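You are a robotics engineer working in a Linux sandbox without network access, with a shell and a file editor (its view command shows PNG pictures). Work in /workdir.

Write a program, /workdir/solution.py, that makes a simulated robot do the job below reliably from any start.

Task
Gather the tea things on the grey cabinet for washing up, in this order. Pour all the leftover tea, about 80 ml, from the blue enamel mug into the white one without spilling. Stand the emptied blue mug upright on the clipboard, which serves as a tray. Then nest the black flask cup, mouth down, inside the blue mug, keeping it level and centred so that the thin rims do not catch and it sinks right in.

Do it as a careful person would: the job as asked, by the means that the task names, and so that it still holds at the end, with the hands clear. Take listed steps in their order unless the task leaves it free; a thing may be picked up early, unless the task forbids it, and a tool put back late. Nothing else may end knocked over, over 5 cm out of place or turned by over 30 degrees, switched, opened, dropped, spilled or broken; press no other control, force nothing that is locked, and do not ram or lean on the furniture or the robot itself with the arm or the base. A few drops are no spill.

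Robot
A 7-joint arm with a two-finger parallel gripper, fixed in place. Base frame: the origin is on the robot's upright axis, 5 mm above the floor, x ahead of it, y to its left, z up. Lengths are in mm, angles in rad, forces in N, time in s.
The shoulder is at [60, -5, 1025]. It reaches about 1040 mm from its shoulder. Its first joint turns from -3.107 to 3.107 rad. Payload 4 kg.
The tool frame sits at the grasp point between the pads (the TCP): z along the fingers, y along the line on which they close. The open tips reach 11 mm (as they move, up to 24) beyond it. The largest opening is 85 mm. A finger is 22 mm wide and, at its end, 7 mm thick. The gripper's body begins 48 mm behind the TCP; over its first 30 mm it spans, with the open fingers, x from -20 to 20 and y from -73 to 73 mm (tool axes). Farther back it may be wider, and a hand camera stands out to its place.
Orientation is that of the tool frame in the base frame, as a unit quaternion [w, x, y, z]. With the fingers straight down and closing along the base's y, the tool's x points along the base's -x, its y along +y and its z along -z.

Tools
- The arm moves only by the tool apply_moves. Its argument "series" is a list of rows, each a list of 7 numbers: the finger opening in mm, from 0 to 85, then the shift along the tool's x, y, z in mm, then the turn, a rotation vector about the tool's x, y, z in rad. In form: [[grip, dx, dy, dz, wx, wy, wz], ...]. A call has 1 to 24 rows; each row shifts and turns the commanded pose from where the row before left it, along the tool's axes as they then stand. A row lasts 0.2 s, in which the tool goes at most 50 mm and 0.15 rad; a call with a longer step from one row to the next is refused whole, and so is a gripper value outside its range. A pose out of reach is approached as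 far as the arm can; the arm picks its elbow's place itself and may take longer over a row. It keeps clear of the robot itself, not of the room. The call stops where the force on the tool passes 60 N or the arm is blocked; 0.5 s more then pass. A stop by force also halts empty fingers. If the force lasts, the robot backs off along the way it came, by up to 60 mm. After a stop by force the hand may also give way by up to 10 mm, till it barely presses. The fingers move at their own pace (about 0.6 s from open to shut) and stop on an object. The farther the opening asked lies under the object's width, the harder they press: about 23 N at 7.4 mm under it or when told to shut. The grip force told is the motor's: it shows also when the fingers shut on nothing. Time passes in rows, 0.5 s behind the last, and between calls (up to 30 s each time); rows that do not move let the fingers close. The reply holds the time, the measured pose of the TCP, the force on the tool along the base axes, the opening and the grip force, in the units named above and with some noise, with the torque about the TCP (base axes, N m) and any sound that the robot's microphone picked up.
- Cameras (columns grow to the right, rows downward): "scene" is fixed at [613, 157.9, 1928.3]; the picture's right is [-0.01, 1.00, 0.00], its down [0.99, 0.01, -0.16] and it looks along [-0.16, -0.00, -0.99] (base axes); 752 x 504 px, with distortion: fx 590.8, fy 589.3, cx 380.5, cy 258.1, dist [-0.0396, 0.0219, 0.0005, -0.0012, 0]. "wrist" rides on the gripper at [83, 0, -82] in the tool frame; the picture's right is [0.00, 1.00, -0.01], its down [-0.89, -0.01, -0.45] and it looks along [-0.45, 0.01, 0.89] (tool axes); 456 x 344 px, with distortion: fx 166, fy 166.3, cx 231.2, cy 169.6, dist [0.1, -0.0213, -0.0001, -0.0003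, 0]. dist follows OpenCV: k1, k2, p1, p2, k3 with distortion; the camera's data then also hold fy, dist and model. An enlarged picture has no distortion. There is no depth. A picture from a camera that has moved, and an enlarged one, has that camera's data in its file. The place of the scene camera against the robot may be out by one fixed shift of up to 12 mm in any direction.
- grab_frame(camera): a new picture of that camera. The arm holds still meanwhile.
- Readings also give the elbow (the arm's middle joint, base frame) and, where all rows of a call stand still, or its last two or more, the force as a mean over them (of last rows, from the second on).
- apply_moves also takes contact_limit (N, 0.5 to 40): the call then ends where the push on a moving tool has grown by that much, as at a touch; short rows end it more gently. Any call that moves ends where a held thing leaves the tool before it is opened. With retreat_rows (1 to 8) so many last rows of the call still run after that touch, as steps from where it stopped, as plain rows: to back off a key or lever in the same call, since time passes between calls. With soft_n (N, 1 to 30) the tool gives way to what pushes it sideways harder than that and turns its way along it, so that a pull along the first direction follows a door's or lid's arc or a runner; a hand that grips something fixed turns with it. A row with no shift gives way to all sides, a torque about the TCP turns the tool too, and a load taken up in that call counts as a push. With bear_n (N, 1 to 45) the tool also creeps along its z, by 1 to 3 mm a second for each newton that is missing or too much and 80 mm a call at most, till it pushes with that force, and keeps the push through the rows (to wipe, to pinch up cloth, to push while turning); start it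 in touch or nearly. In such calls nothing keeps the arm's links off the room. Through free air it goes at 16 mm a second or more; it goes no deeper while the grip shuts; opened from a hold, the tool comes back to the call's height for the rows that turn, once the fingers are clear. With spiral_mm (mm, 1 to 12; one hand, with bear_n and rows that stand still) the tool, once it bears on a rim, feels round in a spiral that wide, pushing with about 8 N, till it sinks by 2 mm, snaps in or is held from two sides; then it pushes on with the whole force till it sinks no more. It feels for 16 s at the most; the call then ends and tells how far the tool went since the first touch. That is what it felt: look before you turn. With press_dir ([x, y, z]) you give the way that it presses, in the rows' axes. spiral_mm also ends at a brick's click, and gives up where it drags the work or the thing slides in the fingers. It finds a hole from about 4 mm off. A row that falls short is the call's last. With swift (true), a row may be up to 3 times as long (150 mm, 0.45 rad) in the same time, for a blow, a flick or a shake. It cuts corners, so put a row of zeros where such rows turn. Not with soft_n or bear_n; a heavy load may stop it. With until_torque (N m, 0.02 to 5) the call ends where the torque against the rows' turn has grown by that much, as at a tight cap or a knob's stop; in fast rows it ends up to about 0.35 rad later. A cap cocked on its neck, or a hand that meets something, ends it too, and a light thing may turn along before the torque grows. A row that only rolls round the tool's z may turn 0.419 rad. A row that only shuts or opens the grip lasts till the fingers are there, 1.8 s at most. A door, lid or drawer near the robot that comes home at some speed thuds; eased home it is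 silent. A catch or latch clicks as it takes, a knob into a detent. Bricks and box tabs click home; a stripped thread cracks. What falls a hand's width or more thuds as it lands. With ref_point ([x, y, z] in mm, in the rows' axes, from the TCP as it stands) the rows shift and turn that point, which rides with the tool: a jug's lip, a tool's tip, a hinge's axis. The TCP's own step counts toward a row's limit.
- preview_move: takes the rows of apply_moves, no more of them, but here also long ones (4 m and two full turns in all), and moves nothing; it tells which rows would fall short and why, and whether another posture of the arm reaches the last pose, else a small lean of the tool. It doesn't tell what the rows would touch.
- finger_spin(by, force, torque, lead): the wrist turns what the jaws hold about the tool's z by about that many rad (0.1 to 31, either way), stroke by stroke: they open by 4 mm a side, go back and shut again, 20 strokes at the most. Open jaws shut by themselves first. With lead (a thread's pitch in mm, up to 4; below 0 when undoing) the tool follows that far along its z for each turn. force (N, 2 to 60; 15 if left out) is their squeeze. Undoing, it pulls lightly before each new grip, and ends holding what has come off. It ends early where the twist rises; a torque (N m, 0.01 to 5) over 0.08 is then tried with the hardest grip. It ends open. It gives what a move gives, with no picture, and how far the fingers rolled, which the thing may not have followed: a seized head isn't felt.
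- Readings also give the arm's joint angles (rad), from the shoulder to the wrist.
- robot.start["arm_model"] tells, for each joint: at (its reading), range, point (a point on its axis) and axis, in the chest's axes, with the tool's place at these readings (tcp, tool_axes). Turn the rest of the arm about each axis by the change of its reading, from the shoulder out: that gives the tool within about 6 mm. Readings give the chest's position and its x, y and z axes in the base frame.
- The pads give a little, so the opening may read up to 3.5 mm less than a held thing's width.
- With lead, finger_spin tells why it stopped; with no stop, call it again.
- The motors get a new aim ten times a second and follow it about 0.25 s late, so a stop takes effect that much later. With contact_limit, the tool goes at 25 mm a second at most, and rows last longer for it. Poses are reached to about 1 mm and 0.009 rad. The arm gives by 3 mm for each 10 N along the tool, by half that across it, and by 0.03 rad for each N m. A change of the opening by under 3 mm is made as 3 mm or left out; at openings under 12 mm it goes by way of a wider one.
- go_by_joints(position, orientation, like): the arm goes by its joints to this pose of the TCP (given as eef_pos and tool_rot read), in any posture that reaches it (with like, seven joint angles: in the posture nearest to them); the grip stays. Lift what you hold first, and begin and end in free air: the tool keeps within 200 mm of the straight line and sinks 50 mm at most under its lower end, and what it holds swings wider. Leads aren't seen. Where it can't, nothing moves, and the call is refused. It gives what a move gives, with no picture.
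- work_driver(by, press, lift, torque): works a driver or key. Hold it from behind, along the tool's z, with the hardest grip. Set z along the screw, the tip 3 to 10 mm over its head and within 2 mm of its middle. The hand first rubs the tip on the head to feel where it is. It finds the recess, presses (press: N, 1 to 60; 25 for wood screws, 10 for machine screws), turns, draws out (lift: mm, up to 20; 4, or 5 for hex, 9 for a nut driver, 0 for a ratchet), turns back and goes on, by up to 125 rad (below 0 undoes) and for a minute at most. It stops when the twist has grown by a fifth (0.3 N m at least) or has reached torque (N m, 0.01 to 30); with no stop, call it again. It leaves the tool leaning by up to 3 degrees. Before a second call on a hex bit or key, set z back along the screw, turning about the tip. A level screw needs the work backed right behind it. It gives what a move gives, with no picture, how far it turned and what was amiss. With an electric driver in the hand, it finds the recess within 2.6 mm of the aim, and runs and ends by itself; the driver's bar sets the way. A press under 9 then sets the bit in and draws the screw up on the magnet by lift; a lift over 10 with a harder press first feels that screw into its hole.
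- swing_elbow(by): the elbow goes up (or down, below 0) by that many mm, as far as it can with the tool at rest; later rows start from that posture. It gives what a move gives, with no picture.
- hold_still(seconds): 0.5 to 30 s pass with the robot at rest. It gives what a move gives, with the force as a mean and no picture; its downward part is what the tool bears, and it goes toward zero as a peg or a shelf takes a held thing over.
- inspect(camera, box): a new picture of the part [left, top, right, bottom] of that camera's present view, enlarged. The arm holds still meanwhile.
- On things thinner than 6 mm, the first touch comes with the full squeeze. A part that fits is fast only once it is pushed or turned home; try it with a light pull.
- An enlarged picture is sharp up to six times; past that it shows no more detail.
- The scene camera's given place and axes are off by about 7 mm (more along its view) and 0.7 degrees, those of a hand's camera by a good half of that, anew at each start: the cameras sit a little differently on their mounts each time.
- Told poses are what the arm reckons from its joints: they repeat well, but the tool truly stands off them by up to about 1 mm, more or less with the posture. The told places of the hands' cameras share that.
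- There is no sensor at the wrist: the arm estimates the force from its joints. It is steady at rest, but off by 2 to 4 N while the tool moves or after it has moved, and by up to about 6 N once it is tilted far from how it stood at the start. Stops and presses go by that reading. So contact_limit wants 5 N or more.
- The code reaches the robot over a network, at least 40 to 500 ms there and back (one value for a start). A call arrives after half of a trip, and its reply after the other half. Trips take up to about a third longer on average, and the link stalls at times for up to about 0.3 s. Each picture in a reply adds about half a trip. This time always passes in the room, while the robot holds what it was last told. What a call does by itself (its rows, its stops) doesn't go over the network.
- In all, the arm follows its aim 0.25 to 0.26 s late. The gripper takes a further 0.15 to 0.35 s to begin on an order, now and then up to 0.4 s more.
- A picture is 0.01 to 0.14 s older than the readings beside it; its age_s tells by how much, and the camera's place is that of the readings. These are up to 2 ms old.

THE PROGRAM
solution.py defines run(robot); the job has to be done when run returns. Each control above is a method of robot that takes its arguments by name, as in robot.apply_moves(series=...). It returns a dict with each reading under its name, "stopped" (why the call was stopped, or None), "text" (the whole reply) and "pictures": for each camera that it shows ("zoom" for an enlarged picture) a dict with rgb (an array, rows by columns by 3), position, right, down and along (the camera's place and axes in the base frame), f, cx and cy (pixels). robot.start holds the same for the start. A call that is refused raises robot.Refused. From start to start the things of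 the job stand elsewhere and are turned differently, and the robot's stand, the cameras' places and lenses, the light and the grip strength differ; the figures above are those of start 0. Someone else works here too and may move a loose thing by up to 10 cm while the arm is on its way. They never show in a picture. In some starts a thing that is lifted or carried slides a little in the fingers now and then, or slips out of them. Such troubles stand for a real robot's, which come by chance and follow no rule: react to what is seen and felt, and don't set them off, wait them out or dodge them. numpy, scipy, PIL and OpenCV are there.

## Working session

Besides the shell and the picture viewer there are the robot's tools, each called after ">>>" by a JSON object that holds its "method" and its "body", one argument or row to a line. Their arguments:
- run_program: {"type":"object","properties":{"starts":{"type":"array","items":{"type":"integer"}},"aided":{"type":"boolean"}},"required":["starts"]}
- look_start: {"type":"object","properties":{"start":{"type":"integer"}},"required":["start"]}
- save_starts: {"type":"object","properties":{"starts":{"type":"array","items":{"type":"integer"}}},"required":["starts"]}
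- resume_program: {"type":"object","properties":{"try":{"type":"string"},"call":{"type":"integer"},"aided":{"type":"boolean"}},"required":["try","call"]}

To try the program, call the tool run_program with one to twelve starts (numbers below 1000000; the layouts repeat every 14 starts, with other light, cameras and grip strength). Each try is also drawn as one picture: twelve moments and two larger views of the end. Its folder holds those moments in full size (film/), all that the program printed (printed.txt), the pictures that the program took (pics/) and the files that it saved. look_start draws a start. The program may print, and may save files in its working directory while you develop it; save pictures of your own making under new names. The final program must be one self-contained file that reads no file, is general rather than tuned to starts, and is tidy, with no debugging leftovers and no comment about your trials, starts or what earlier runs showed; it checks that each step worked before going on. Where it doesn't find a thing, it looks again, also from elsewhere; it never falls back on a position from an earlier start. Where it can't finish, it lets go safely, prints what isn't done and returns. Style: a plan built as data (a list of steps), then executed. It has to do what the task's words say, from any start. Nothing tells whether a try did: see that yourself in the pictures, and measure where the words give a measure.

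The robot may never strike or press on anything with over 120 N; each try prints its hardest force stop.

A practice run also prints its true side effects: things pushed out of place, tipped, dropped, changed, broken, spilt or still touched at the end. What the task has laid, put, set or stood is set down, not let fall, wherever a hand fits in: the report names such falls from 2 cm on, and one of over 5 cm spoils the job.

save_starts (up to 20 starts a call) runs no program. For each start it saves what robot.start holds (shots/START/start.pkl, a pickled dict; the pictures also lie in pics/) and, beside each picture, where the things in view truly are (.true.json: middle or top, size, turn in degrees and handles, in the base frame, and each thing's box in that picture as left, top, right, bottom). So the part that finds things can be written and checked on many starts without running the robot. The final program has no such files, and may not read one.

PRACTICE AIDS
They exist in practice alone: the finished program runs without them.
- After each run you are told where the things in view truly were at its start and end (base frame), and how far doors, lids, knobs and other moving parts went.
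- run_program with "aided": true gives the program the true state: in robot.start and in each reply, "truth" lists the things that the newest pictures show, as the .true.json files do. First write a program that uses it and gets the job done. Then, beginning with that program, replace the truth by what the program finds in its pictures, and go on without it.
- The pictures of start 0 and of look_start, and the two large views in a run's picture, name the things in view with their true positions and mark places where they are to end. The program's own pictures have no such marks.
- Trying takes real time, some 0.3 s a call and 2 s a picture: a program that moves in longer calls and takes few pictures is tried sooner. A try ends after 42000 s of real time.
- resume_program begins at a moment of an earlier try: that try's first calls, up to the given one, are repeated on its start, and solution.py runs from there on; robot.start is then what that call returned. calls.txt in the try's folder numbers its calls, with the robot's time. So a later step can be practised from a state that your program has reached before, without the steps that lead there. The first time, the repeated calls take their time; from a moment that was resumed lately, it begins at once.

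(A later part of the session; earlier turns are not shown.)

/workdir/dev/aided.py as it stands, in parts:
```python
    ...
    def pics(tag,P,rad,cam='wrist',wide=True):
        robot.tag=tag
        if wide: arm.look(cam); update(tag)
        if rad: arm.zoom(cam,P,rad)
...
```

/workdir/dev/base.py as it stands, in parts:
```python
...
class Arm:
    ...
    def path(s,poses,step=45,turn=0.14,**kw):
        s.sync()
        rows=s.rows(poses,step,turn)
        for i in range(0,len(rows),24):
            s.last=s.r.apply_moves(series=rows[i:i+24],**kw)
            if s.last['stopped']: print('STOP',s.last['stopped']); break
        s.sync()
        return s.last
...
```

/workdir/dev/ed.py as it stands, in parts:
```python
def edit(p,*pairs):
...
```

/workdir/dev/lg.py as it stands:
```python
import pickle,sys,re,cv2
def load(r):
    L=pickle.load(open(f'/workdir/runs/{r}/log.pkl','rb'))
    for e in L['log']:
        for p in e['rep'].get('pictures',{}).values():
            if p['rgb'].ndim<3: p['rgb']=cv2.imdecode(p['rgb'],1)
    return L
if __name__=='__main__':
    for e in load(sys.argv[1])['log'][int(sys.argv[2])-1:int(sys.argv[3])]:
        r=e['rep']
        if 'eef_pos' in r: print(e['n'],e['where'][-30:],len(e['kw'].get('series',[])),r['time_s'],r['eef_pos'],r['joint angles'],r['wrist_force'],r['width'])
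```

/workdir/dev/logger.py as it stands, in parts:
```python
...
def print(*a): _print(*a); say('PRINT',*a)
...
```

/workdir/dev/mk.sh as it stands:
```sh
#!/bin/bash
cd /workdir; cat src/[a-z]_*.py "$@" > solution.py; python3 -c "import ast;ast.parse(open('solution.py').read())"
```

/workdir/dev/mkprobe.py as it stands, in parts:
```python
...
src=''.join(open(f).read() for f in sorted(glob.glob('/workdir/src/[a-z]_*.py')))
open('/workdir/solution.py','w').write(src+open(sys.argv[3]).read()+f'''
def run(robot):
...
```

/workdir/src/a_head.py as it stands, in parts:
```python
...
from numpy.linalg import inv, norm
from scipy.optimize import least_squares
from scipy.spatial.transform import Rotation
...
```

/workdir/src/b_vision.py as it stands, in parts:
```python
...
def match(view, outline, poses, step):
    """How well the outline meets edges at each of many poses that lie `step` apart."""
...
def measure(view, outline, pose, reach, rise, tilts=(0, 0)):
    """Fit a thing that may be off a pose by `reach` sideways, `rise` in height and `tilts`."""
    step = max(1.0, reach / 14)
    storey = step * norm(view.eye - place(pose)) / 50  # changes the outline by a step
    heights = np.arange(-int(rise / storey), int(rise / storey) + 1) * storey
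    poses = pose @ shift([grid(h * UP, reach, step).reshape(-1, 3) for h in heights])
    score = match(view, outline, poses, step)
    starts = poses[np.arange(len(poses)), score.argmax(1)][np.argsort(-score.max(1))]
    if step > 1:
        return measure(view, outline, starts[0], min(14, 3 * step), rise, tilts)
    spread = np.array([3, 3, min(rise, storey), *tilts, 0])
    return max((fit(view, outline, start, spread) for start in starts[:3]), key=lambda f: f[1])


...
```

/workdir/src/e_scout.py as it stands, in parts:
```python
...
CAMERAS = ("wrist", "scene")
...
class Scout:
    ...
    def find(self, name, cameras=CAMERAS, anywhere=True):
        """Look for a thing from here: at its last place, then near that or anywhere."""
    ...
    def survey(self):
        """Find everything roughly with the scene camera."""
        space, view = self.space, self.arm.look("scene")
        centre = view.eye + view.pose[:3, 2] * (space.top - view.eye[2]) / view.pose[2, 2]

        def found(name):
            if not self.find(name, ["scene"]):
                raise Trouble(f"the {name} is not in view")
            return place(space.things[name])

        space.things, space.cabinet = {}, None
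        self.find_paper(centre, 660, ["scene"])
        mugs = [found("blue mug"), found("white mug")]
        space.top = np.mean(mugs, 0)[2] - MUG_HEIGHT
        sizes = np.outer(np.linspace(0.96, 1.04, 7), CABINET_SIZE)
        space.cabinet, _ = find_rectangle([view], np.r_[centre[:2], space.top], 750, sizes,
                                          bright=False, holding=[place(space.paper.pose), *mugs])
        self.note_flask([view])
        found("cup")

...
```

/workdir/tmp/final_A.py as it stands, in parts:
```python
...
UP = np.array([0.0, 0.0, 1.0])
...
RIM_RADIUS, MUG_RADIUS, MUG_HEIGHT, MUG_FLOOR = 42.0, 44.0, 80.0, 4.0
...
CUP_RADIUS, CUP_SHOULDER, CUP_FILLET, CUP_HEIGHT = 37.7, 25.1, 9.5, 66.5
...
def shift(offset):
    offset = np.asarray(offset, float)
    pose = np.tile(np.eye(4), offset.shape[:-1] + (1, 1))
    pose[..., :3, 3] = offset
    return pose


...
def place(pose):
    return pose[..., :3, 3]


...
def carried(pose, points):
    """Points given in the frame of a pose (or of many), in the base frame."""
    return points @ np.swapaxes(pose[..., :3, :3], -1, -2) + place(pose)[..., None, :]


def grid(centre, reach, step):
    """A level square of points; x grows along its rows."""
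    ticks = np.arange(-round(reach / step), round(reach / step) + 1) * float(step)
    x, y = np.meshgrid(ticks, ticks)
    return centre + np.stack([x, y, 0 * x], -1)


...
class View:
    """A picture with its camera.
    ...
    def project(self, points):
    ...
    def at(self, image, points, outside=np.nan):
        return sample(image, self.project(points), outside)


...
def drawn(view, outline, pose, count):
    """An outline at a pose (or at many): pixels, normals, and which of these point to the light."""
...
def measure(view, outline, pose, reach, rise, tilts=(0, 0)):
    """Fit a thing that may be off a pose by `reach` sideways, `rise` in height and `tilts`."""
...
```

>>> {"method": "run_program", "body": {
  "starts": [60,61,62,63,66,68]
}}

```text
start 60: the program ran to its end; ended at 258 s after 169 calls; force stops 0; side effects: none; picture: runs/022_start60/film.png
truly, at the start (base frame, mm): enamel mug middle [481.0, 222.0, 937.0], turned -155.0 degrees; enamel mug middle [580.0, 23.0, 937.0], turned -64.0 degrees; clipboard middle [309.0, 397.0, 906.0], turned -64.0 degrees; flask cup middle [599.0, 349.0, 930.0], turned 123.0 degrees
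truly, at the end (base frame, mm): enamel mug middle [291.0, 406.0, 941.0], turned 133.0 degrees; enamel mug middle [580.0, 23.0, 937.0], turned -64.0 degrees; clipboard middle [309.0, 397.0, 906.0], turned -64.0 degrees; flask cup middle [301.0, 395.0, 938.0], turned 159.0 degrees
Could not pour the tea into the white mug: the blue mug does not sit right in the hand
The tea is poured, and the cup is nested in the blue mug on the clipboard.

start 61: the program ran to its end; ended at 286 s after 168 calls; force stops 0; side effects: none; picture: runs/022_start61/film.png
truly, at the start (base frame, mm): enamel mug middle [481.0, 211.0, 931.0], turned 180.0 degrees; enamel mug middle [594.0, 125.0, 931.0], turned -146.0 degrees; clipboard middle [491.0, 501.0, 900.0], turned -125.0 degrees; flask cup middle [675.0, 375.0, 924.0], turned 106.0 degrees
truly, at the end (base frame, mm): enamel mug middle [485.0, 489.0, 935.0], turned -108.0 degrees; enamel mug middle [644.0, 74.0, 931.0], turned -146.0 degrees; clipboard middle [491.0, 501.0, 900.0], turned -125.0 degrees; flask cup middle [490.0, 503.0, 932.0], turned 122.0 degrees; vacuum flask middle [789.0, 254.0, 1018.0], turned -18.0 degrees
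Could not pour the tea into the white mug: the hand camera does not see the white mug standing
The tea is poured, and the cup is nested in the blue mug on the clipboard.

start 62: the program ran to its end; ended at 196 s after 124 calls; force stops 0; side effects: none; picture: runs/022_start62/film.png
truly, at the start (base frame, mm): enamel mug middle [573.0, 178.0, 939.0], turned 31.0 degrees; enamel mug middle [525.0, 29.0, 939.0], turned 130.0 degrees; clipboard middle [376.0, 347.0, 909.0], turned -40.0 degrees; flask cup middle [632.0, 285.0, 932.0], turned -178.0 degrees
truly, at the end (base frame, mm): enamel mug middle [384.0, 353.0, 943.0], turned 47.0 degrees; enamel mug middle [525.0, 29.0, 939.0], turned 130.0 degrees; clipboard middle [376.0, 347.0, 909.0], turned -40.0 degrees; flask cup middle [374.0, 343.0, 941.0], turned -157.0 degrees; vacuum flask middle [788.0, 202.0, 1026.0], turned 103.0 degrees
The tea is poured, and the cup is nested in the blue mug on the clipboard.

start 63: the program ran to its end; ended at 253 s after 168 calls; force stops 0; side effects: none; picture: runs/022_start63/film.png
truly, at the start (base frame, mm): enamel mug middle [488.0, 110.0, 934.0], turned 37.0 degrees; enamel mug middle [605.0, -38.0, 934.0], turned 6.0 degrees; clipboard middle [405.0, 378.0, 902.0], turned 143.0 degrees; flask cup middle [625.0, 263.0, 927.0], turned 155.0 degrees
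truly, at the end (base frame, mm): enamel mug middle [422.0, 403.0, 938.0], turned 65.0 degrees; enamel mug middle [605.0, -38.0, 934.0], turned 6.0 degrees; clipboard middle [405.0, 378.0, 902.0], turned 143.0 degrees; flask cup middle [415.0, 390.0, 935.0], turned -169.0 degrees
Could not find the things on the cabinet: the cup is not in view
Could not find the things on the cabinet: the cup is not in view
Could not find the things on the cabinet: the cup is not in view
The tea is poured, and the cup is nested in the blue mug on the clipboard.

start 66: the program ran to its end; ended at 223 s after 139 calls; force stops 0; side effects: none; picture: runs/022_start66/film.png
truly, at the start (base frame, mm): enamel mug middle [523.0, -217.0, 930.0], turned -27.0 degrees; enamel mug middle [482.0, -420.0, 930.0], turned -30.0 degrees; clipboard middle [527.0, 22.0, 899.0], turned 106.0 degrees; flask cup middle [687.0, -269.0, 923.0], turned 99.0 degrees
truly, at the end (base frame, mm): enamel mug middle [553.0, 25.0, 934.0], turned 3.0 degrees; enamel mug middle [482.0, -420.0, 930.0], turned -30.0 degrees; clipboard middle [527.0, 22.0, 899.0], turned 106.0 degrees; flask cup middle [538.0, 25.0, 931.0], turned 157.0 degrees
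The tea is poured, and the cup is nested in the blue mug on the clipboard.

start 68: the program ran to its end; ended at 236 s after 126 calls; force stops 0; side effects: none; picture: runs/022_start68/film.png
truly, at the start (base frame, mm): enamel mug middle [459.0, -214.0, 931.0], turned 92.0 degrees; enamel mug middle [415.0, -389.0, 931.0], turned 87.0 degrees; clipboard middle [560.0, -6.0, 900.0], turned 91.0 degrees; flask cup middle [698.0, -237.0, 924.0], turned 155.0 degrees
truly, at the end (base frame, mm): enamel mug middle [564.0, 11.0, 935.0], turned 107.0 degrees; enamel mug middle [415.0, -389.0, 931.0], turned 87.0 degrees; clipboard middle [560.0, -6.0, 900.0], turned 91.0 degrees; flask cup middle [568.0, -3.0, 932.0], turned 178.0 degrees; vacuum flask middle [663.0, -445.0, 1017.0], turned 127.0 degrees
The tea is poured, and the cup is nested in the blue mug on the clipboard.
```

View /workdir/runs/022_start63/film.png

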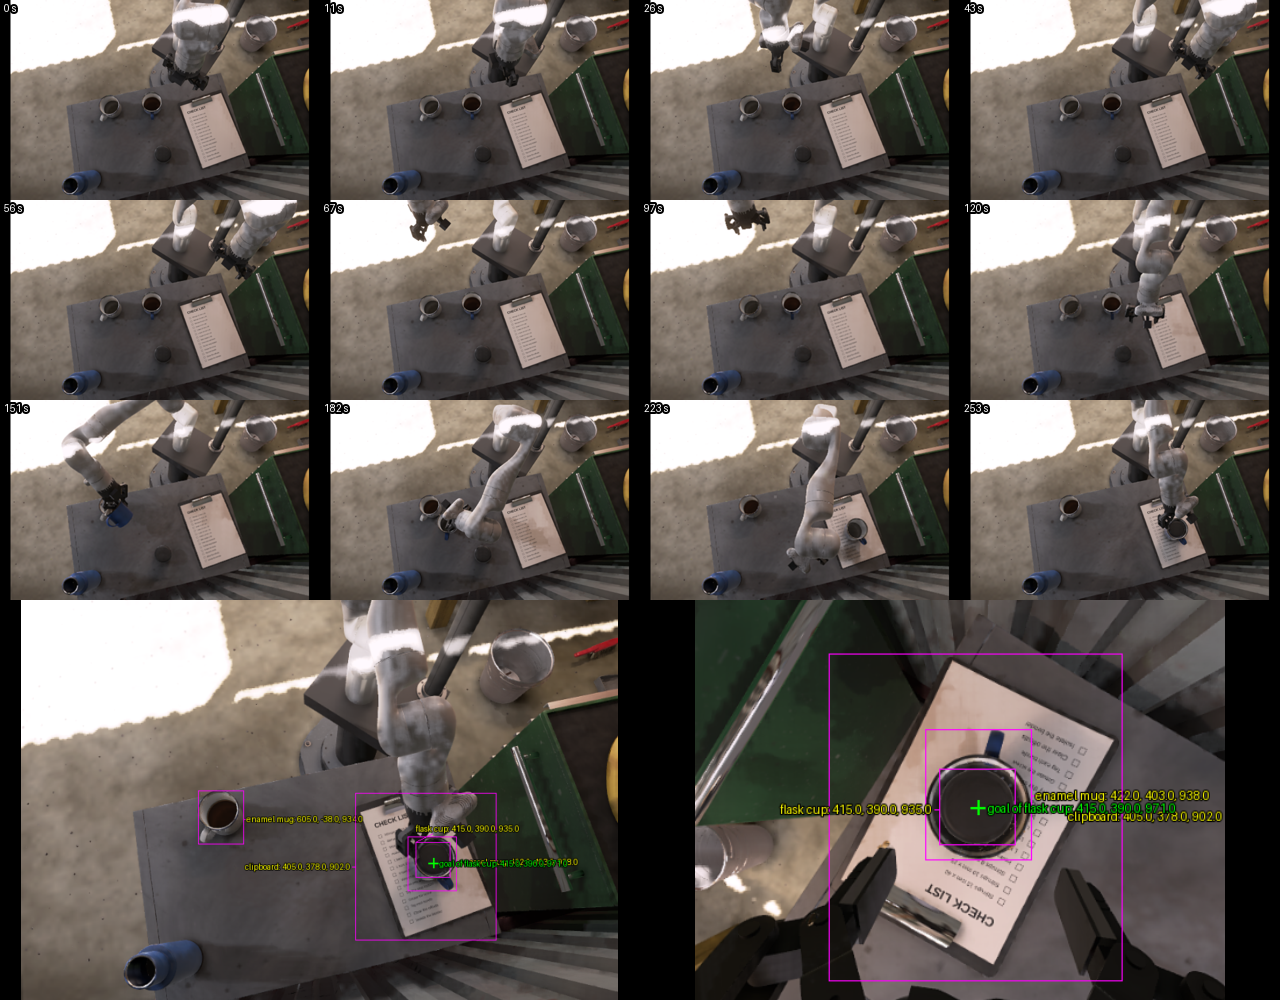

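```bash
cd /workdir && ls runs/022_start63 runs/022_start63/pics | head -90; head -50 runs/022_start63/calls.txt | cut -c1-160
```

```text
runs/022_start63:
calls.txt
film
film.png
pics
printed.txt
solution.py

runs/022_start63/pics:
000_scene.json
000_scene.png
000_wrist.json
000_wrist.png
003_scene.json
003_scene.png
004_scene.json
004_scene.png
005_scene.json
005_scene.png
006_zoom.json
006_zoom.png
007_zoom.json
007_zoom.png
008_scene.json
008_scene.png
009_zoom.json
009_zoom.png
010_scene.json
010_scene.png
011_zoom.json
011_zoom.png
012_zoom.json
012_zoom.png
013_zoom.json
013_zoom.png
014_zoom.json
014_zoom.png
018_scene.json
018_scene.png
019_scene.json
019_scene.png
020_scene.json
020_scene.png
021_zoom.json
021_zoom.png
022_zoom.json
022_zoom.png
023_scene.json
023_scene.png
024_zoom.json
024_zoom.png
025_scene.json
025_scene.png
026_zoom.json
026_zoom.png
027_zoom.json
027_zoom.png
028_zoom.json
028_zoom.png
029_zoom.json
029_zoom.png
033_scene.json
033_scene.png
034_scene.json
034_scene.png
035_scene.json
035_scene.png
036_zoom.json
036_zoom.png
037_zoom.json
037_zoom.png
038_scene.json
038_scene.png
039_zoom.json
039_zoom.png
040_scene.json
040_scene.png
041_zoom.json
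041_zoom.png
042_zoom.json
042_zoom.png
043_zoom.json
043_zoom.png
044_zoom.json
044_zoom.png
048_scene.json
048_scene.png
049_scene.json
049_scene.png
050_scene.json
1 1.3 s apply_moves
2 3.7 s go_by_joints
3 3.8 s grab_frame
4 3.9 s grab_frame
5 6.8 s grab_frame
6 9.7 s inspect
7 10.2 s inspect
8 10.9 s grab_frame
9 13.5 s inspect
10 17.2 s grab_frame
11 18.3 s inspect
12 18.7 s inspect
13 19.1 s inspect
14 19.5 s inspect
15 20.6 s apply_moves
16 22.7 s go_by_joints
17 22.7 s grab_frame
18 22.9 s grab_frame
19 26.1 s grab_frame
20 28.9 s inspect
21 29.4 s inspect
22 30.2 s grab_frame
23 32.9 s inspect
24 36.5 s grab_frame
25 37.6 s inspect
26 38.0 s inspect
27 38.4 s inspect
28 38.8 s inspect
29 39.9 s apply_moves
30 43.0 s go_by_joints
31 43.1 s grab_frame
32 43.2 s grab_frame
33 46.1 s grab_frame
34 48.8 s inspect
35 49.3 s inspect
36 50.0 s grab_frame
37 52.8 s inspect
38 56.4 s grab_frame
39 57.5 s inspect
40 57.9 s inspect
41 58.3 s inspect
42 58.7 s inspect
43 59.8 s apply_moves
44 63.9 s go_by_joints
45 63.9 s grab_frame
46 64.1 s grab_frame
47 67.0 s grab_frame
48 69.6 s inspect
49 70.1 s inspect
50 70.8 s grab_frame
```

```bash
cd /workdir && cat runs/022_start63/pics/011_zoom.json; ls runs/022_start63/pics | grep png | sed -n 44,62p | tr '\n' ' '; cat > dev/pics.py <<'EOF'
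import sys,json,glob,numpy as np,cv2
exec(open('/workdir/solution.py').read())
np.set_printoptions(precision=2,suppress=True,linewidth=200)
def pic(path):
    j=json.load(open(path.replace('.png','.json'))); j['rgb']=cv2.imread(path)[...,::-1].copy(); return j
EOF
python3 - <<'EOF'
import cv2,numpy as np
ims=[cv2.imread(f'/workdir/runs/022_start63/pics/{n:03d}_zoom.png') for n in (11,12,13,14,26,27)]
ims=[np.clip(cv2.resize(i,(500,335)).astype(float)*2,0,255).astype(np.uint8) for i in ims]
cv2.imwrite('/workdir/tmp/a.png',np.vstack([np.hstack(ims[:3]),np.hstack(ims[3:])]))
EOF
```

```text
{"position": [648.7, 271.4, 1890.2], "right": [-0.5702, 0.8215, 0.0], "down": [0.785, 0.5449, -0.2948], "along": [-0.2421, -0.1681, -0.9556], "f": 2079.2, "cx": 335.5, "cy": -339.7, "age_s": 0.097}053_scene.png 054_zoom.png 055_scene.png 056_zoom.png 058_zoom.png 061_zoom.png 063_zoom.png 066_zoom.png 067_zoom.png 070_zoom.png 071_zoom.png 073_zoom.png 074_wrist.png 075_scene.png 076_zoom.png 077_wrist.png 078_scene.png 081_zoom.png 082_wrist.png 
```

View /workdir/tmp/a.png

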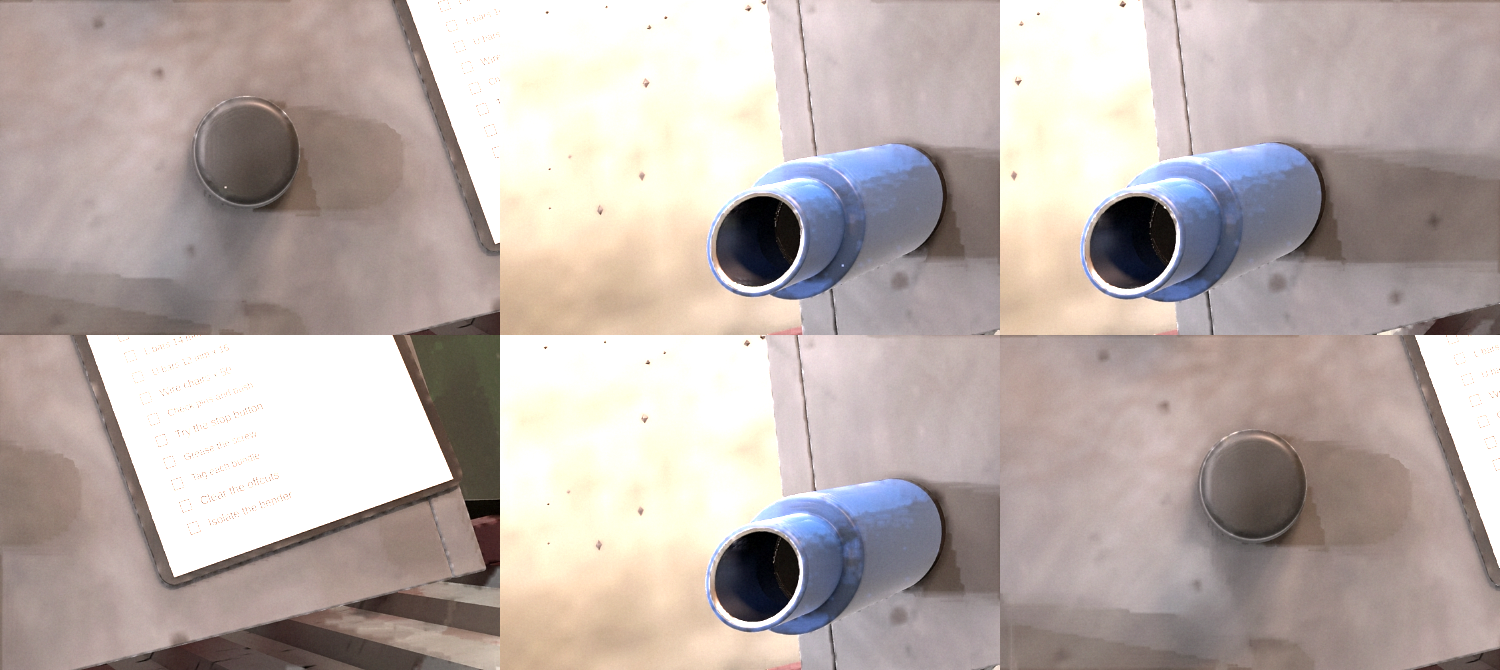

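```bash
cd /workdir && cat > tmp/t1.py <<'EOF'
exec(open('/workdir/dev/pics.py').read())
out=[]
for n in (11,27,41,42,56):
    v=View(pic(f'/workdir/runs/022_start63/pics/{n:03d}_zoom.png'),np.zeros(6))
    for top in (885,894,903):
        g=np.array([625,263,top+CUP_HEIGHT])
        p,s=measure(v,cup_outline,shift(g),40,6)
        blue = v.at(v.blue, carried(p, grid(-10 * UP, 36, 4).reshape(-1, 3))) > 0.25
        r,sr=measure(v,rim_outline,shift((MUG_HEIGHT - CUP_HEIGHT) * UP)@p,25,5)
        print(n,top,place(p),'%.2f'%s,'blue %.2f'%blue.mean(),'rim %.2f'%sr,place(r))
        if top==894:
            im=np.clip(v.rgb[...,::-1]*2,0,255).astype(np.uint8); c=v.project(place(p)).astype(int)
            im=cv2.resize(im,None,fx=2,fy=2)
            for q in drawn(v,cup_outline,p,48)[0]: cv2.circle(im,tuple((q*2+.5).astype(int)),1,(0,255,0),-1)
            for q in drawn(v,rim_outline,r,48)[0]: cv2.circle(im,tuple((q*2+.5).astype(int)),1,(0,0,255),-1)
            out.append(cv2.getRectSubPix(im,(500,500),tuple(map(float,c*2))))
cv2.imwrite('/workdir/tmp/a.png',np.hstack(out[:2]+out[-1:]))
EOF
python3 tmp/t1.py
```

```text
11 885 [611.26 265.53 926.43] 0.90 blue 0.00 rim 0.17 [608.01 261.89 939.62]
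11 894 [611.27 265.55 926.88] 0.89 blue 0.00 rim 0.18 [608.01 261.87 940.03]
11 903 [613.09 265.83 945.57] 0.84 blue 0.00 rim 0.12 [607.82 262.17 956.17]
27 885 [611.31 265.54 926.97] 0.89 blue 0.00 rim 0.22 [619.76 274.09 941.29]
27 894 [617.16 268.74 942.98] 0.57 blue 0.00 rim 0.16 [607.35 275.14 949.97]
27 903 [618.72 268.77 957.26] 0.59 blue 0.00 rim 0.21 [609.28 275.88 963.5 ]
41 885 [576.  214.  951.5] 0.00 blue 0.00 rim 0.00 [546. 184. 965.]
41 894 [576.  214.  960.5] 0.00 blue 0.00 rim 0.00 [546. 184. 974.]
41 903 [576.  214.  969.5] 0.00 blue 0.00 rim 0.00 [546. 184. 983.]
42 885 [611.3  265.54 926.52] 0.91 blue 0.00 rim 0.15 [607.22 263.89 937.28]
42 894 [617.17 268.7  943.39] 0.58 blue 0.00 rim 0.17 [607.06 264.05 957.24]
42 903 [618.55 268.76 956.5 ] 0.57 blue 0.00 rim 0.15 [606.75 265.03 963.67]
56 885 [611.32 265.5  927.  ] 0.91 blue 0.00 rim 0.23 [611.14 276.14 939.23]
56 894 [613.03 265.87 945.31] 0.82 blue 0.00 rim 0.14 [608.02 262.77 956.82]
56 903 [613.12 265.85 946.35] 0.85 blue 0.00 rim 0.14 [607.95 262.58 958.86]
```

View /workdir/tmp/a.png

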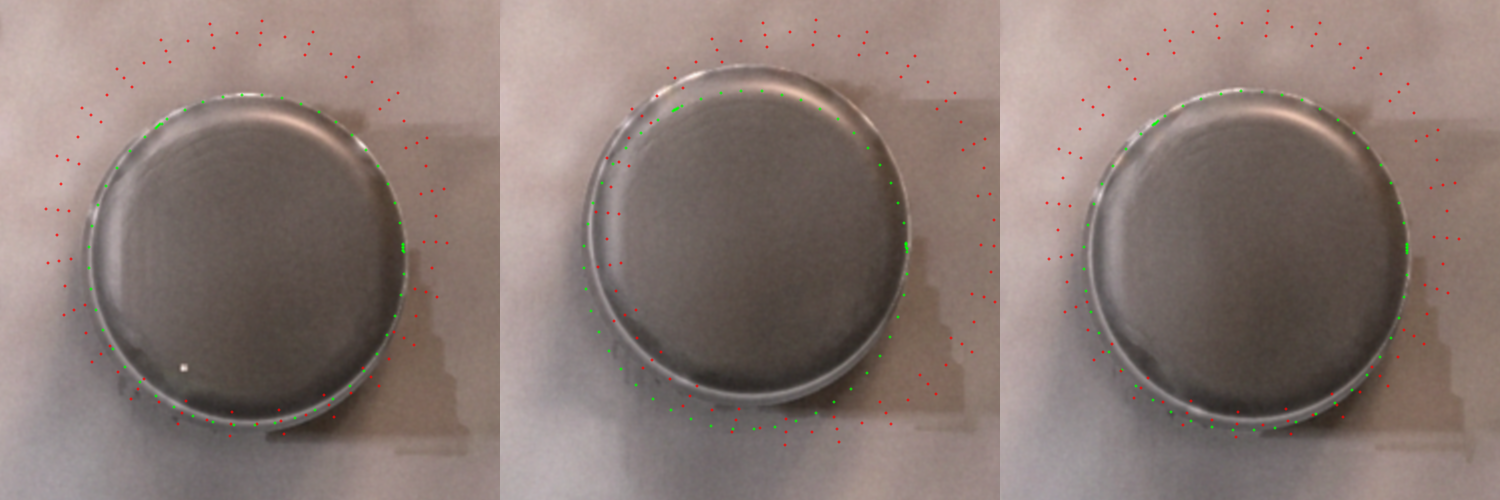

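```bash
cd /workdir && for d in runs/02[01]_*; do echo $d; grep -h "sight cup" $d/notes.txt | sed -E 's/\[[0-9]+ [0-9]+s\] sight cup//; s/\[[^]]*\] err//' | tr -s ' ' | tr '\n' ';' | cut -c1-520; echo; done
```

```text
runs/020_start1
 scene 0.83 [-3.7 19.2 -8. ]; scene 0.83 [-3.7 19.2 -8.5]; scene 0.82 [ 2.2 0.2 -1.3]; scene 0.87 [ 2.1 0.2 -0.8]; wrist 0.89 [ 0.6 -0.5 1.5]; wrist 0.92 [ 0.4 -0.8 1. ]; wrist 0.84 [ 0.2 -0.5 1.8];

runs/020_start11
 scene 0.83 [-11.6 14.2 -26.3]; scene 0.84 [-11.6 14.2 -26.5]; scene 0.23 NO [ 0.4 -11.1 -5.4]; wrist out of view; scene 0.32 NO [-8. 64.5 4.8]; wrist out of view; scene 0.90 [ 2.6 0.4 -6.2]; wrist 0.89 [ 0.7 0.7 -0.6]; wrist 0.88 [ 0.7 0.4 -1. ]; wrist 0.83 [0.5 0.2 0.9];

runs/020_start13
 scene 0.91 [ -2.5 8.7 -12.5]; scene 0.87 [ -2.5 8.6 -12.3]; scene 0.88 [ 1.1 3.3 -1.8]; scene 0.88 [ 1.1 3.3 -1.8]; scene 0.87 [ 1.1 3.2 -1.7]; scene 0.87 [ 1.1 3.3 -2. ]; scene 0.87 [ 1.1 3.3 -1.8]; scene 0.87 [ 1.1 3.2 -1.7]; scene 0.88 [ 1.1 3.3 -1.9];

runs/020_start2
 scene 0.90 [ 11.3 15.1 -31.9]; scene 0.82 [ 11.1 14.8 -31.2]; scene 0.88 [ 2.8 3.6 -5.5]; scene 0.93 [ 3.2 4.1 -6.9]; wrist 0.79 [-0. -1.4 -1.2]; wrist 0.89 [-0.2 -1.1 -0.8]; wrist 0.91 [ 0.2 -1.1 -0.2];

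runs/020_start3
 scene 0.86 [ 3.1 12.2 -13.4]; scene 0.79 [ 3.1 12.1 -13.1]; scene 0.84 [ 1.3 0.8 -5.7]; scene 0.43 NO [ 9.7 14.7 5.5]; wrist out of view; scene 0.47 NO [-27. 14.5 2.9]; wrist out of view; wrist 0.92 [0.6 0.6 0.2]; wrist 0.99 [0.5 0.5 0. ]; wrist 0.90 [1. 0.2 1.2];

runs/020_start5
 scene 0.91 [-10.2 1.5 -25.7]; scene 0.93 [-10.3 1.2 -25.2]; scene 0.87 [0.1 0.5 0.5]; scene 0.93 [-0. 0.3 1. ]; scene 0.19 NO [-10.8 2.3 7. ]; wrist out of view; scene 0.38 NO [-80.6 81.9 0.3]; wrist out of view; scene 0.25 NO [-0.6 0.5 1.5]; wrist out of view; scene 0.22 NO [ 49.7 -52. -2.2]; wrist 0.25 NO [ 63.5 -65.6 4.7]; wrist 0.84 [ 0.8 -0.4 -0.2]; wrist 0.87 [ 0.6 -0.4 -0.3]; wrist 0.81 [0.8 0.2 1.3];

runs/021_start11
 scene 0.84 [-11.6 14.2 -26.5]; scene 0.83 [-11.6 14.2 -26.2]; scene 0.86 [ 2.5 0.3 -3.6]; scene 0.36 NO [ 6.5 5.9 -1.2]; wrist 0.12 NO [-2.2 1.9 -3.8]; scene 0.60 NO [ 71. -90.2 15.6]; wrist 0.36 NO [ 23.1 -111.9 -9.3]; wrist 0.91 [0.3 0.2 1.2]; wrist 0.88 [ 0.5 -0.1 0.9]; wrist 0.82 [0.6 0.4 0.1];

runs/021_start13
 scene 0.91 [ -2.5 8.7 -12.5]; scene 0.87 [ -2.5 8.6 -12.3]; scene 0.87 [ 1. 3.3 -2.2]; scene 0.25 NO [ 6. 14.5 4.4]; wrist 0.09 NO [-8.5 2.1 -0.7]; scene 0.52 NO [ -17.6 -124.7 5.5]; wrist 0.18 NO [ 84.7 -47.6 -3.4]; wrist 0.88 [ 2.1 -1. 0.8]; wrist 0.92 [ 1.4 -0.5 -0.6]; wrist 0.72 [ 1.5 -0.6 -0.1];

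runs/021_start28
 scene 0.90 [ 3.5 0.7 -6.1]; scene 0.93 [ 3.7 0.7 -6.7]; scene 0.79 [-2.4 3.6 2.9]; scene 0.88 [-2.2 3.7 2.3]; wrist 0.88 [ 0.4 0.5 -1.2]; wrist 0.95 [-0.2 0.4 -0.5]; wrist 0.91 [-0.1 0.5 -0.1];

runs/021_start29
 scene 0.85 [-4.5 -1. -6.8]; scene 0.85 [-4.5 -1. -6.8]; scene 0.88 [ 2.2 -2.3 0.6]; scene 0.84 [ 2.2 -2.2 0.1]; wrist 0.83 [-0.4 -1.6 1.5]; wrist 0.86 [-0.4 -1.1 0. ]; wrist 0.91 [-0.4 -1.2 1.2];

runs/021_start30
 scene 0.87 [ 2.9 -4.4 -16.1]; scene 0.88 [ 2.6 -4.4 -15.6]; scene 0.73 [ 0.6 0.7 -0.6]; scene 0.88 [-0.5 0.6 1.3]; wrist 0.81 [-0.1 0. -0.1]; wrist 0.88 [-0.5 -1. 0.2]; wrist 0.87 [-0.4 -0.4 0.8];

runs/021_start31
 scene 0.90 [-12.1 0.8 -5.4]; scene 0.89 [-12. 0.6 -6. ]; scene 0.88 [-0.3 1.9 4.5]; scene 0.88 [-0.2 1.7 3.8]; scene 0.87 [-0. 1.6 3.1]; scene 0.91 [-0.1 1.7 3.5]; wrist 0.93 [0.5 1. 0.3]; wrist 0.88 [-0.1 0.3 -1.1]; wrist 0.83 [-0.4 0.2 1. ];

runs/021_start36
 scene 0.85 [ -4.6 2.7 -13.3]; scene 0.88 [ -4.6 2.4 -12.4]; scene 0.89 [ 2.8 0.5 -0.5]; scene 0.93 [2.9 0.3 0. ]; wrist 0.82 [ 0.5 -0.2 0.8]; wrist 0.85 [0.5 0.3 0. ]; wrist 0.86 [ 0.7 -0. 0.4]; scene 0.93 [2.5 0.3 0.8]; wrist 0.81 [-0.1 0.7 -0.6]; wrist 0.88 [ 0.3 0.9 -0.3]; wrist 0.86 [ 0.1 0.9 -0.4];

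runs/021_start37
 scene 0.86 [ -1.2 6.3 -12. ]; scene 0.88 [ -1.3 6.4 -11.5]; scene 0.90 [2.1 0.7 1.9]; scene 0.90 [2.3 0.8 1.1]; wrist 0.82 [-0.1 0. -1. ]; wrist 0.83 [0.5 0.4 0. ]; wrist 0.76 [-0.5 0.4 -0.2];
```

```bash
cd /workdir && cat > dev/ends.py <<'EOF'
import sys,cv2,glob,numpy as np
ims=[]
for d in sorted(glob.glob('/workdir/runs/%s_*'%sys.argv[1])):
    im=cv2.imread(d+'/film.png')[600:]; im=np.hstack([im[:,20:620],im[:,695:1225]])
    im=cv2.resize(im,None,fx=.66,fy=.66,interpolation=cv2.INTER_AREA)
    cv2.putText(im,d.split('start')[1],(5,25),0,.9,(0,0,255),2); ims.append(im)
ims=ims[int(sys.argv[2]):int(sys.argv[3])] if len(sys.argv)>2 else ims
if len(ims)%2: ims.append(ims[0]*0)
cv2.imwrite('/workdir/tmp/b.png',np.vstack([np.hstack(ims[i:i+2]) for i in range(0,len(ims),2)]))
EOF
python3 dev/ends.py 022
```

```text
(no output)
```

View /workdir/tmp/b.png

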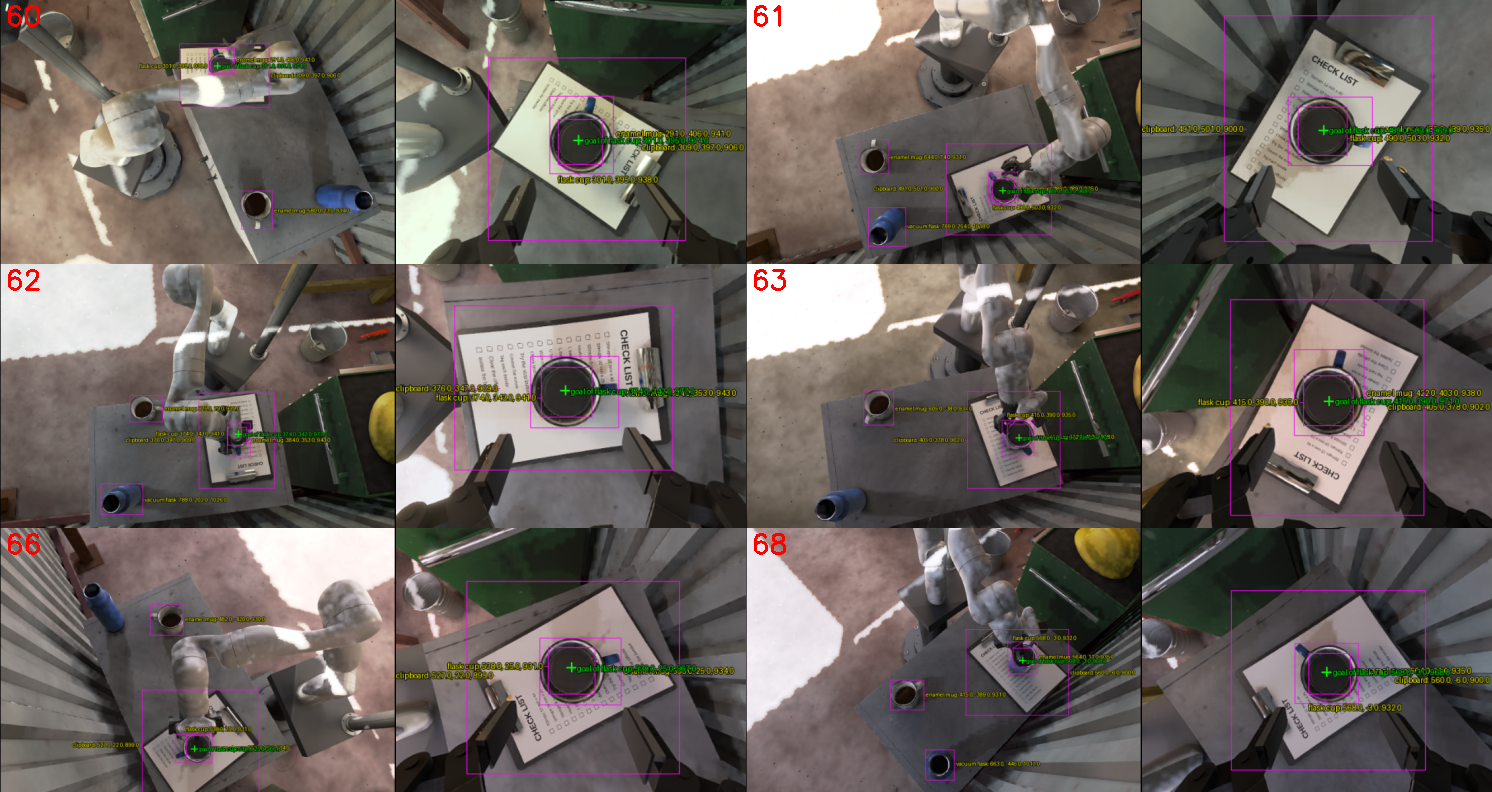

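```bash
cd /workdir && cp -r src tmp/src_022 && cat > tmp/e.py <<'EOF'
exec(open('/workdir/dev/ed.py').read())
edit('src/a_head.py',("from scipy.optimize import least_squares","from scipy.ndimage import maximum_filter\nfrom scipy.optimize import least_squares"))
edit('src/b_vision.py',("""    poses = pose @ shift([grid(h * UP, reach, step).reshape(-1, 3) for h in heights])
    score = match(view, outline, poses, step)
    starts = poses[np.arange(len(poses)), score.argmax(1)][np.argsort(-score.max(1))]
""","""    poses = pose @ shift([grid(h * UP, reach, step) for h in heights])
    score = match(view, outline, poses, step)
    peaks = score == maximum_filter(score, (1, 5, 5))
    starts = poses[peaks][np.argsort(-score[peaks])]
"""))
edit('src/e_scout.py',('''        """Find everything roughly with the scene camera."""''','''        """Find everything roughly, by the scene camera where it will do."""'''),
 ('''            if not self.find(name, ["scene"]):
                raise''','''            if not self.find(name, CAMERAS[::-1]):
                raise'''))
EOF
python3 tmp/e.py && dev/mk.sh && cat > tmp/t1.py <<'EOF'
exec(open('/workdir/dev/pics.py').read())
for n in (11,27,42,56):
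    v=View(pic(f'/workdir/runs/022_start63/pics/{n:03d}_zoom.png'),np.zeros(6))
    for top in (860,870,880,890,900,910):
        print(n,top,end=' ')
        for dx in (0,4.3,-7.1,-12):
            g=np.array([625+dx,263-dx/2,top+CUP_HEIGHT])
            p,s=measure(v,cup_outline,shift(g),40,6)
            print(place(p).round(),'%.2f'%s,end='  ')
        print()
for n in (7,9):
    v=View(pic(f'/workdir/runs/022_start63/pics/{n:03d}_zoom.png'),np.zeros(6))
    for g in ([476,101,974],[590,-40,974]):
        p,s=measure(v,rim_outline,shift(g),40,40); print(n,place(p),s)
EOF
python3 tmp/t1.py
```

```text
11 860 [610. 265. 916.] 0.87  [610. 265. 916.] 0.87  [610. 265. 916.] 0.87  [610. 265. 916.] 0.87  
11 870 [610. 265. 916.] 0.87  [611. 266. 926.] 0.88  [611. 266. 926.] 0.88  [611. 266. 926.] 0.87  
11 880 [611. 266. 926.] 0.90  [611. 266. 926.] 0.90  [611. 266. 926.] 0.90  [611. 266. 926.] 0.90  
11 890 [611. 266. 927.] 0.90  [611. 266. 927.] 0.91  [611. 266. 927.] 0.92  [611. 266. 927.] 0.91  
11 900 [611. 266. 927.] 0.82  [611. 266. 927.] 0.87  [611. 266. 927.] 0.87  [613. 266. 945.] 0.83  
11 910 [611. 267. 959.] 0.56  [611. 267. 959.] 0.56  [617. 266. 981.] 0.59  [613. 266. 946.] 0.85  
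27 860 [610. 265. 915.] 0.84  [610. 265. 915.] 0.84  [610. 265. 915.] 0.84  [610. 265. 915.] 0.84  
27 870 [611. 266. 926.] 0.91  [611. 266. 926.] 0.91  [611. 266. 926.] 0.91  [611. 266. 926.] 0.91  
27 880 [611. 266. 927.] 0.90  [611. 266. 927.] 0.91  [611. 266. 927.] 0.91  [611. 266. 927.] 0.90  
27 890 [613. 266. 944.] 0.79  [611. 266. 927.] 0.88  [611. 266. 927.] 0.88  [613. 266. 944.] 0.78  
27 900 [613. 266. 945.] 0.82  [613. 266. 945.] 0.80  [613. 266. 945.] 0.80  [613. 266. 945.] 0.78  
27 910 [613. 266. 946.] 0.80  [619. 269. 962.] 0.52  [619. 268. 967.] 0.56  [613. 266. 946.] 0.81  
42 860 [611. 266. 925.] 0.91  [610. 265. 916.] 0.86  [610. 265. 916.] 0.86  [610. 265. 916.] 0.86  
42 870 [611. 266. 926.] 0.91  [611. 266. 926.] 0.91  [611. 266. 926.] 0.91  [611. 266. 926.] 0.91  
42 880 [611. 266. 926.] 0.91  [611. 266. 926.] 0.90  [611. 266. 926.] 0.91  [611. 266. 926.] 0.91  
42 890 [613. 266. 944.] 0.76  [613. 266. 944.] 0.75  [613. 266. 944.] 0.76  [613. 266. 944.] 0.76  
42 900 [613. 266. 945.] 0.76  [613. 266. 945.] 0.76  [613. 266. 945.] 0.76  [613. 266. 945.] 0.76  
42 910 [613. 266. 947.] 0.83  [613. 266. 946.] 0.78  [613. 266. 946.] 0.78  [613. 266. 947.] 0.83  
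56 860 [610. 265. 916.] 0.88  [610. 265. 916.] 0.88  [610. 265. 916.] 0.88  [610. 265. 916.] 0.88  
56 870 [611. 266. 926.] 0.90  [611. 266. 926.] 0.90  [611. 266. 926.] 0.90  [610. 265. 916.] 0.87  
56 880 [611. 266. 927.] 0.90  [611. 266. 927.] 0.91  [611. 266. 927.] 0.91  [611. 266. 927.] 0.91  
56 890 [613. 266. 945.] 0.82  [613. 266. 945.] 0.82  [613. 266. 945.] 0.82  [613. 266. 945.] 0.82  
56 900 [611. 266. 928.] 0.90  [614. 266. 952.] 0.73  [614. 266. 955.] 0.72  [613. 266. 946.] 0.83  
56 910 [619. 269. 963.] 0.53  [619. 269. 962.] 0.53  [619. 269. 963.] 0.55  [617. 267. 981.] 0.52  
7 [462.67 102.3  969.62] 0.9583333333333334
7 [576.95 -42.12 960.66] 0.47348484848484845
9 [462.57 102.22 969.21] 0.45454545454545453
9 [577.89 -39.59 968.98] 0.9947916666666666
```

```bash
cd /workdir && python3 - <<'EOF'
import glob,json,collections
S=collections.defaultdict(collections.Counter)
for f in glob.glob('shots/*/**/*scene*.true.json',recursive=True):
    j=json.load(open(f)); j=j if isinstance(j,list) else j.get('things',j)
    for t in j: S[t['name']][tuple(t.get('size',()))]+=1
for k,v in S.items(): print(k,dict(v) if len(v)<8 else (len(v),sorted(v)[0],sorted(v)[-1]))
EOF
cat dev/ld.py | head -30; ls dev
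```

```text
enamel mug {(118.0, 86.0, 80.0): 120}
clipboard (14, (216.0, 303.0, 17.0), (246.0, 345.0, 19.0))
flask cup {(74.0, 72.0, 66.0): 60}
vacuum flask {(76.0, 76.0, 253.0): 9}
# python3 ld.py REGEX RUN... : held-load pictures with the fitted outline
import sys,re,glob
from lg import load
exec(''.join(open(f).read() for f in sorted(glob.glob('/workdir/src/[a-z]_*.py'))))
ims=[]
for r in sys.argv[2:]:
    L=load(r)['log']
    for e,nx in zip(L,L[1:]):
        k=f"{r} {e['n']} {e['where']}"
        if 'watch_load' in k and re.search(sys.argv[1],k):
            v=View(e['rep']['pictures']['zoom'],e['errors']['wrist']); s=e['state']
            pose=shift(s['eef_pos']); pose[:3,:3]=Rotation.from_quat(np.roll(s['tool_rot'],-1)).as_matrix()
            im=v.rgb.astype(np.uint8).copy()
            if nx['load']:
                m=pose@nx['load'][1]
                for p in drawn(v,KINDS[nx['load'][0]].outline,m,48)[0]: cv2.circle(im,tuple(np.round(p).astype(int).tolist()),1,(255,0,0),-1)
                for p in v.project(carried(m,36*heading(around(24))+UP*(MUG_FLOOR-MUG_HEIGHT))): cv2.circle(im,tuple(np.round(p).astype(int).tolist()),1,(0,255,0),-1)
                k=f"{r} {e['n']} tea {tea_share(v,m):.2f}"
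            cv2.putText(im,k[:40],(3,14),0,0.5,(255,255,0)); ims.append(cv2.resize(im,(456,344)))
while len(ims)%4: ims.append(ims[0]*0)
cv2.imwrite('/workdir/tmp/a.png',np.vstack([np.hstack(ims[i:i+4]) for i in range(0,len(ims),4)])[...,::-1])
aided.py
base.py
big.py
c1.py
c1m.py
c2.py
c3.py
c4.py
cab.py
e1.py
e2.py
e3.py
ed.py
ends.py
fit0.py
fit1.py
fit2.py
fit3.py
fit4.py
hl.py
id1.py
id2.py
id3.py
id4.py
k.py
k2.py
k3.py
k4.py
k5.py
kd.py
ld.py
lg.py
logger.py
mk.sh
mkprobe.py
p1.py
p2.py
p2a.py
path.py
pics.py
probe.py
probe_head.py
prof.py
rel.py
s1.py
sheet.py
t1.py
t2.py
t3.py
t4.py
t5.py
tea.py
tr.py
v.py
v1.py
v2.py
v3.py
v4.py
v5.py
v6.py
w.py
z.py
z2.py
```

```bash
cd /workdir && dev/mk.sh dev/logger.py && df -h . | tail -1
```

```text
/dev/vda        252G  4.5G   77G   6% /
```

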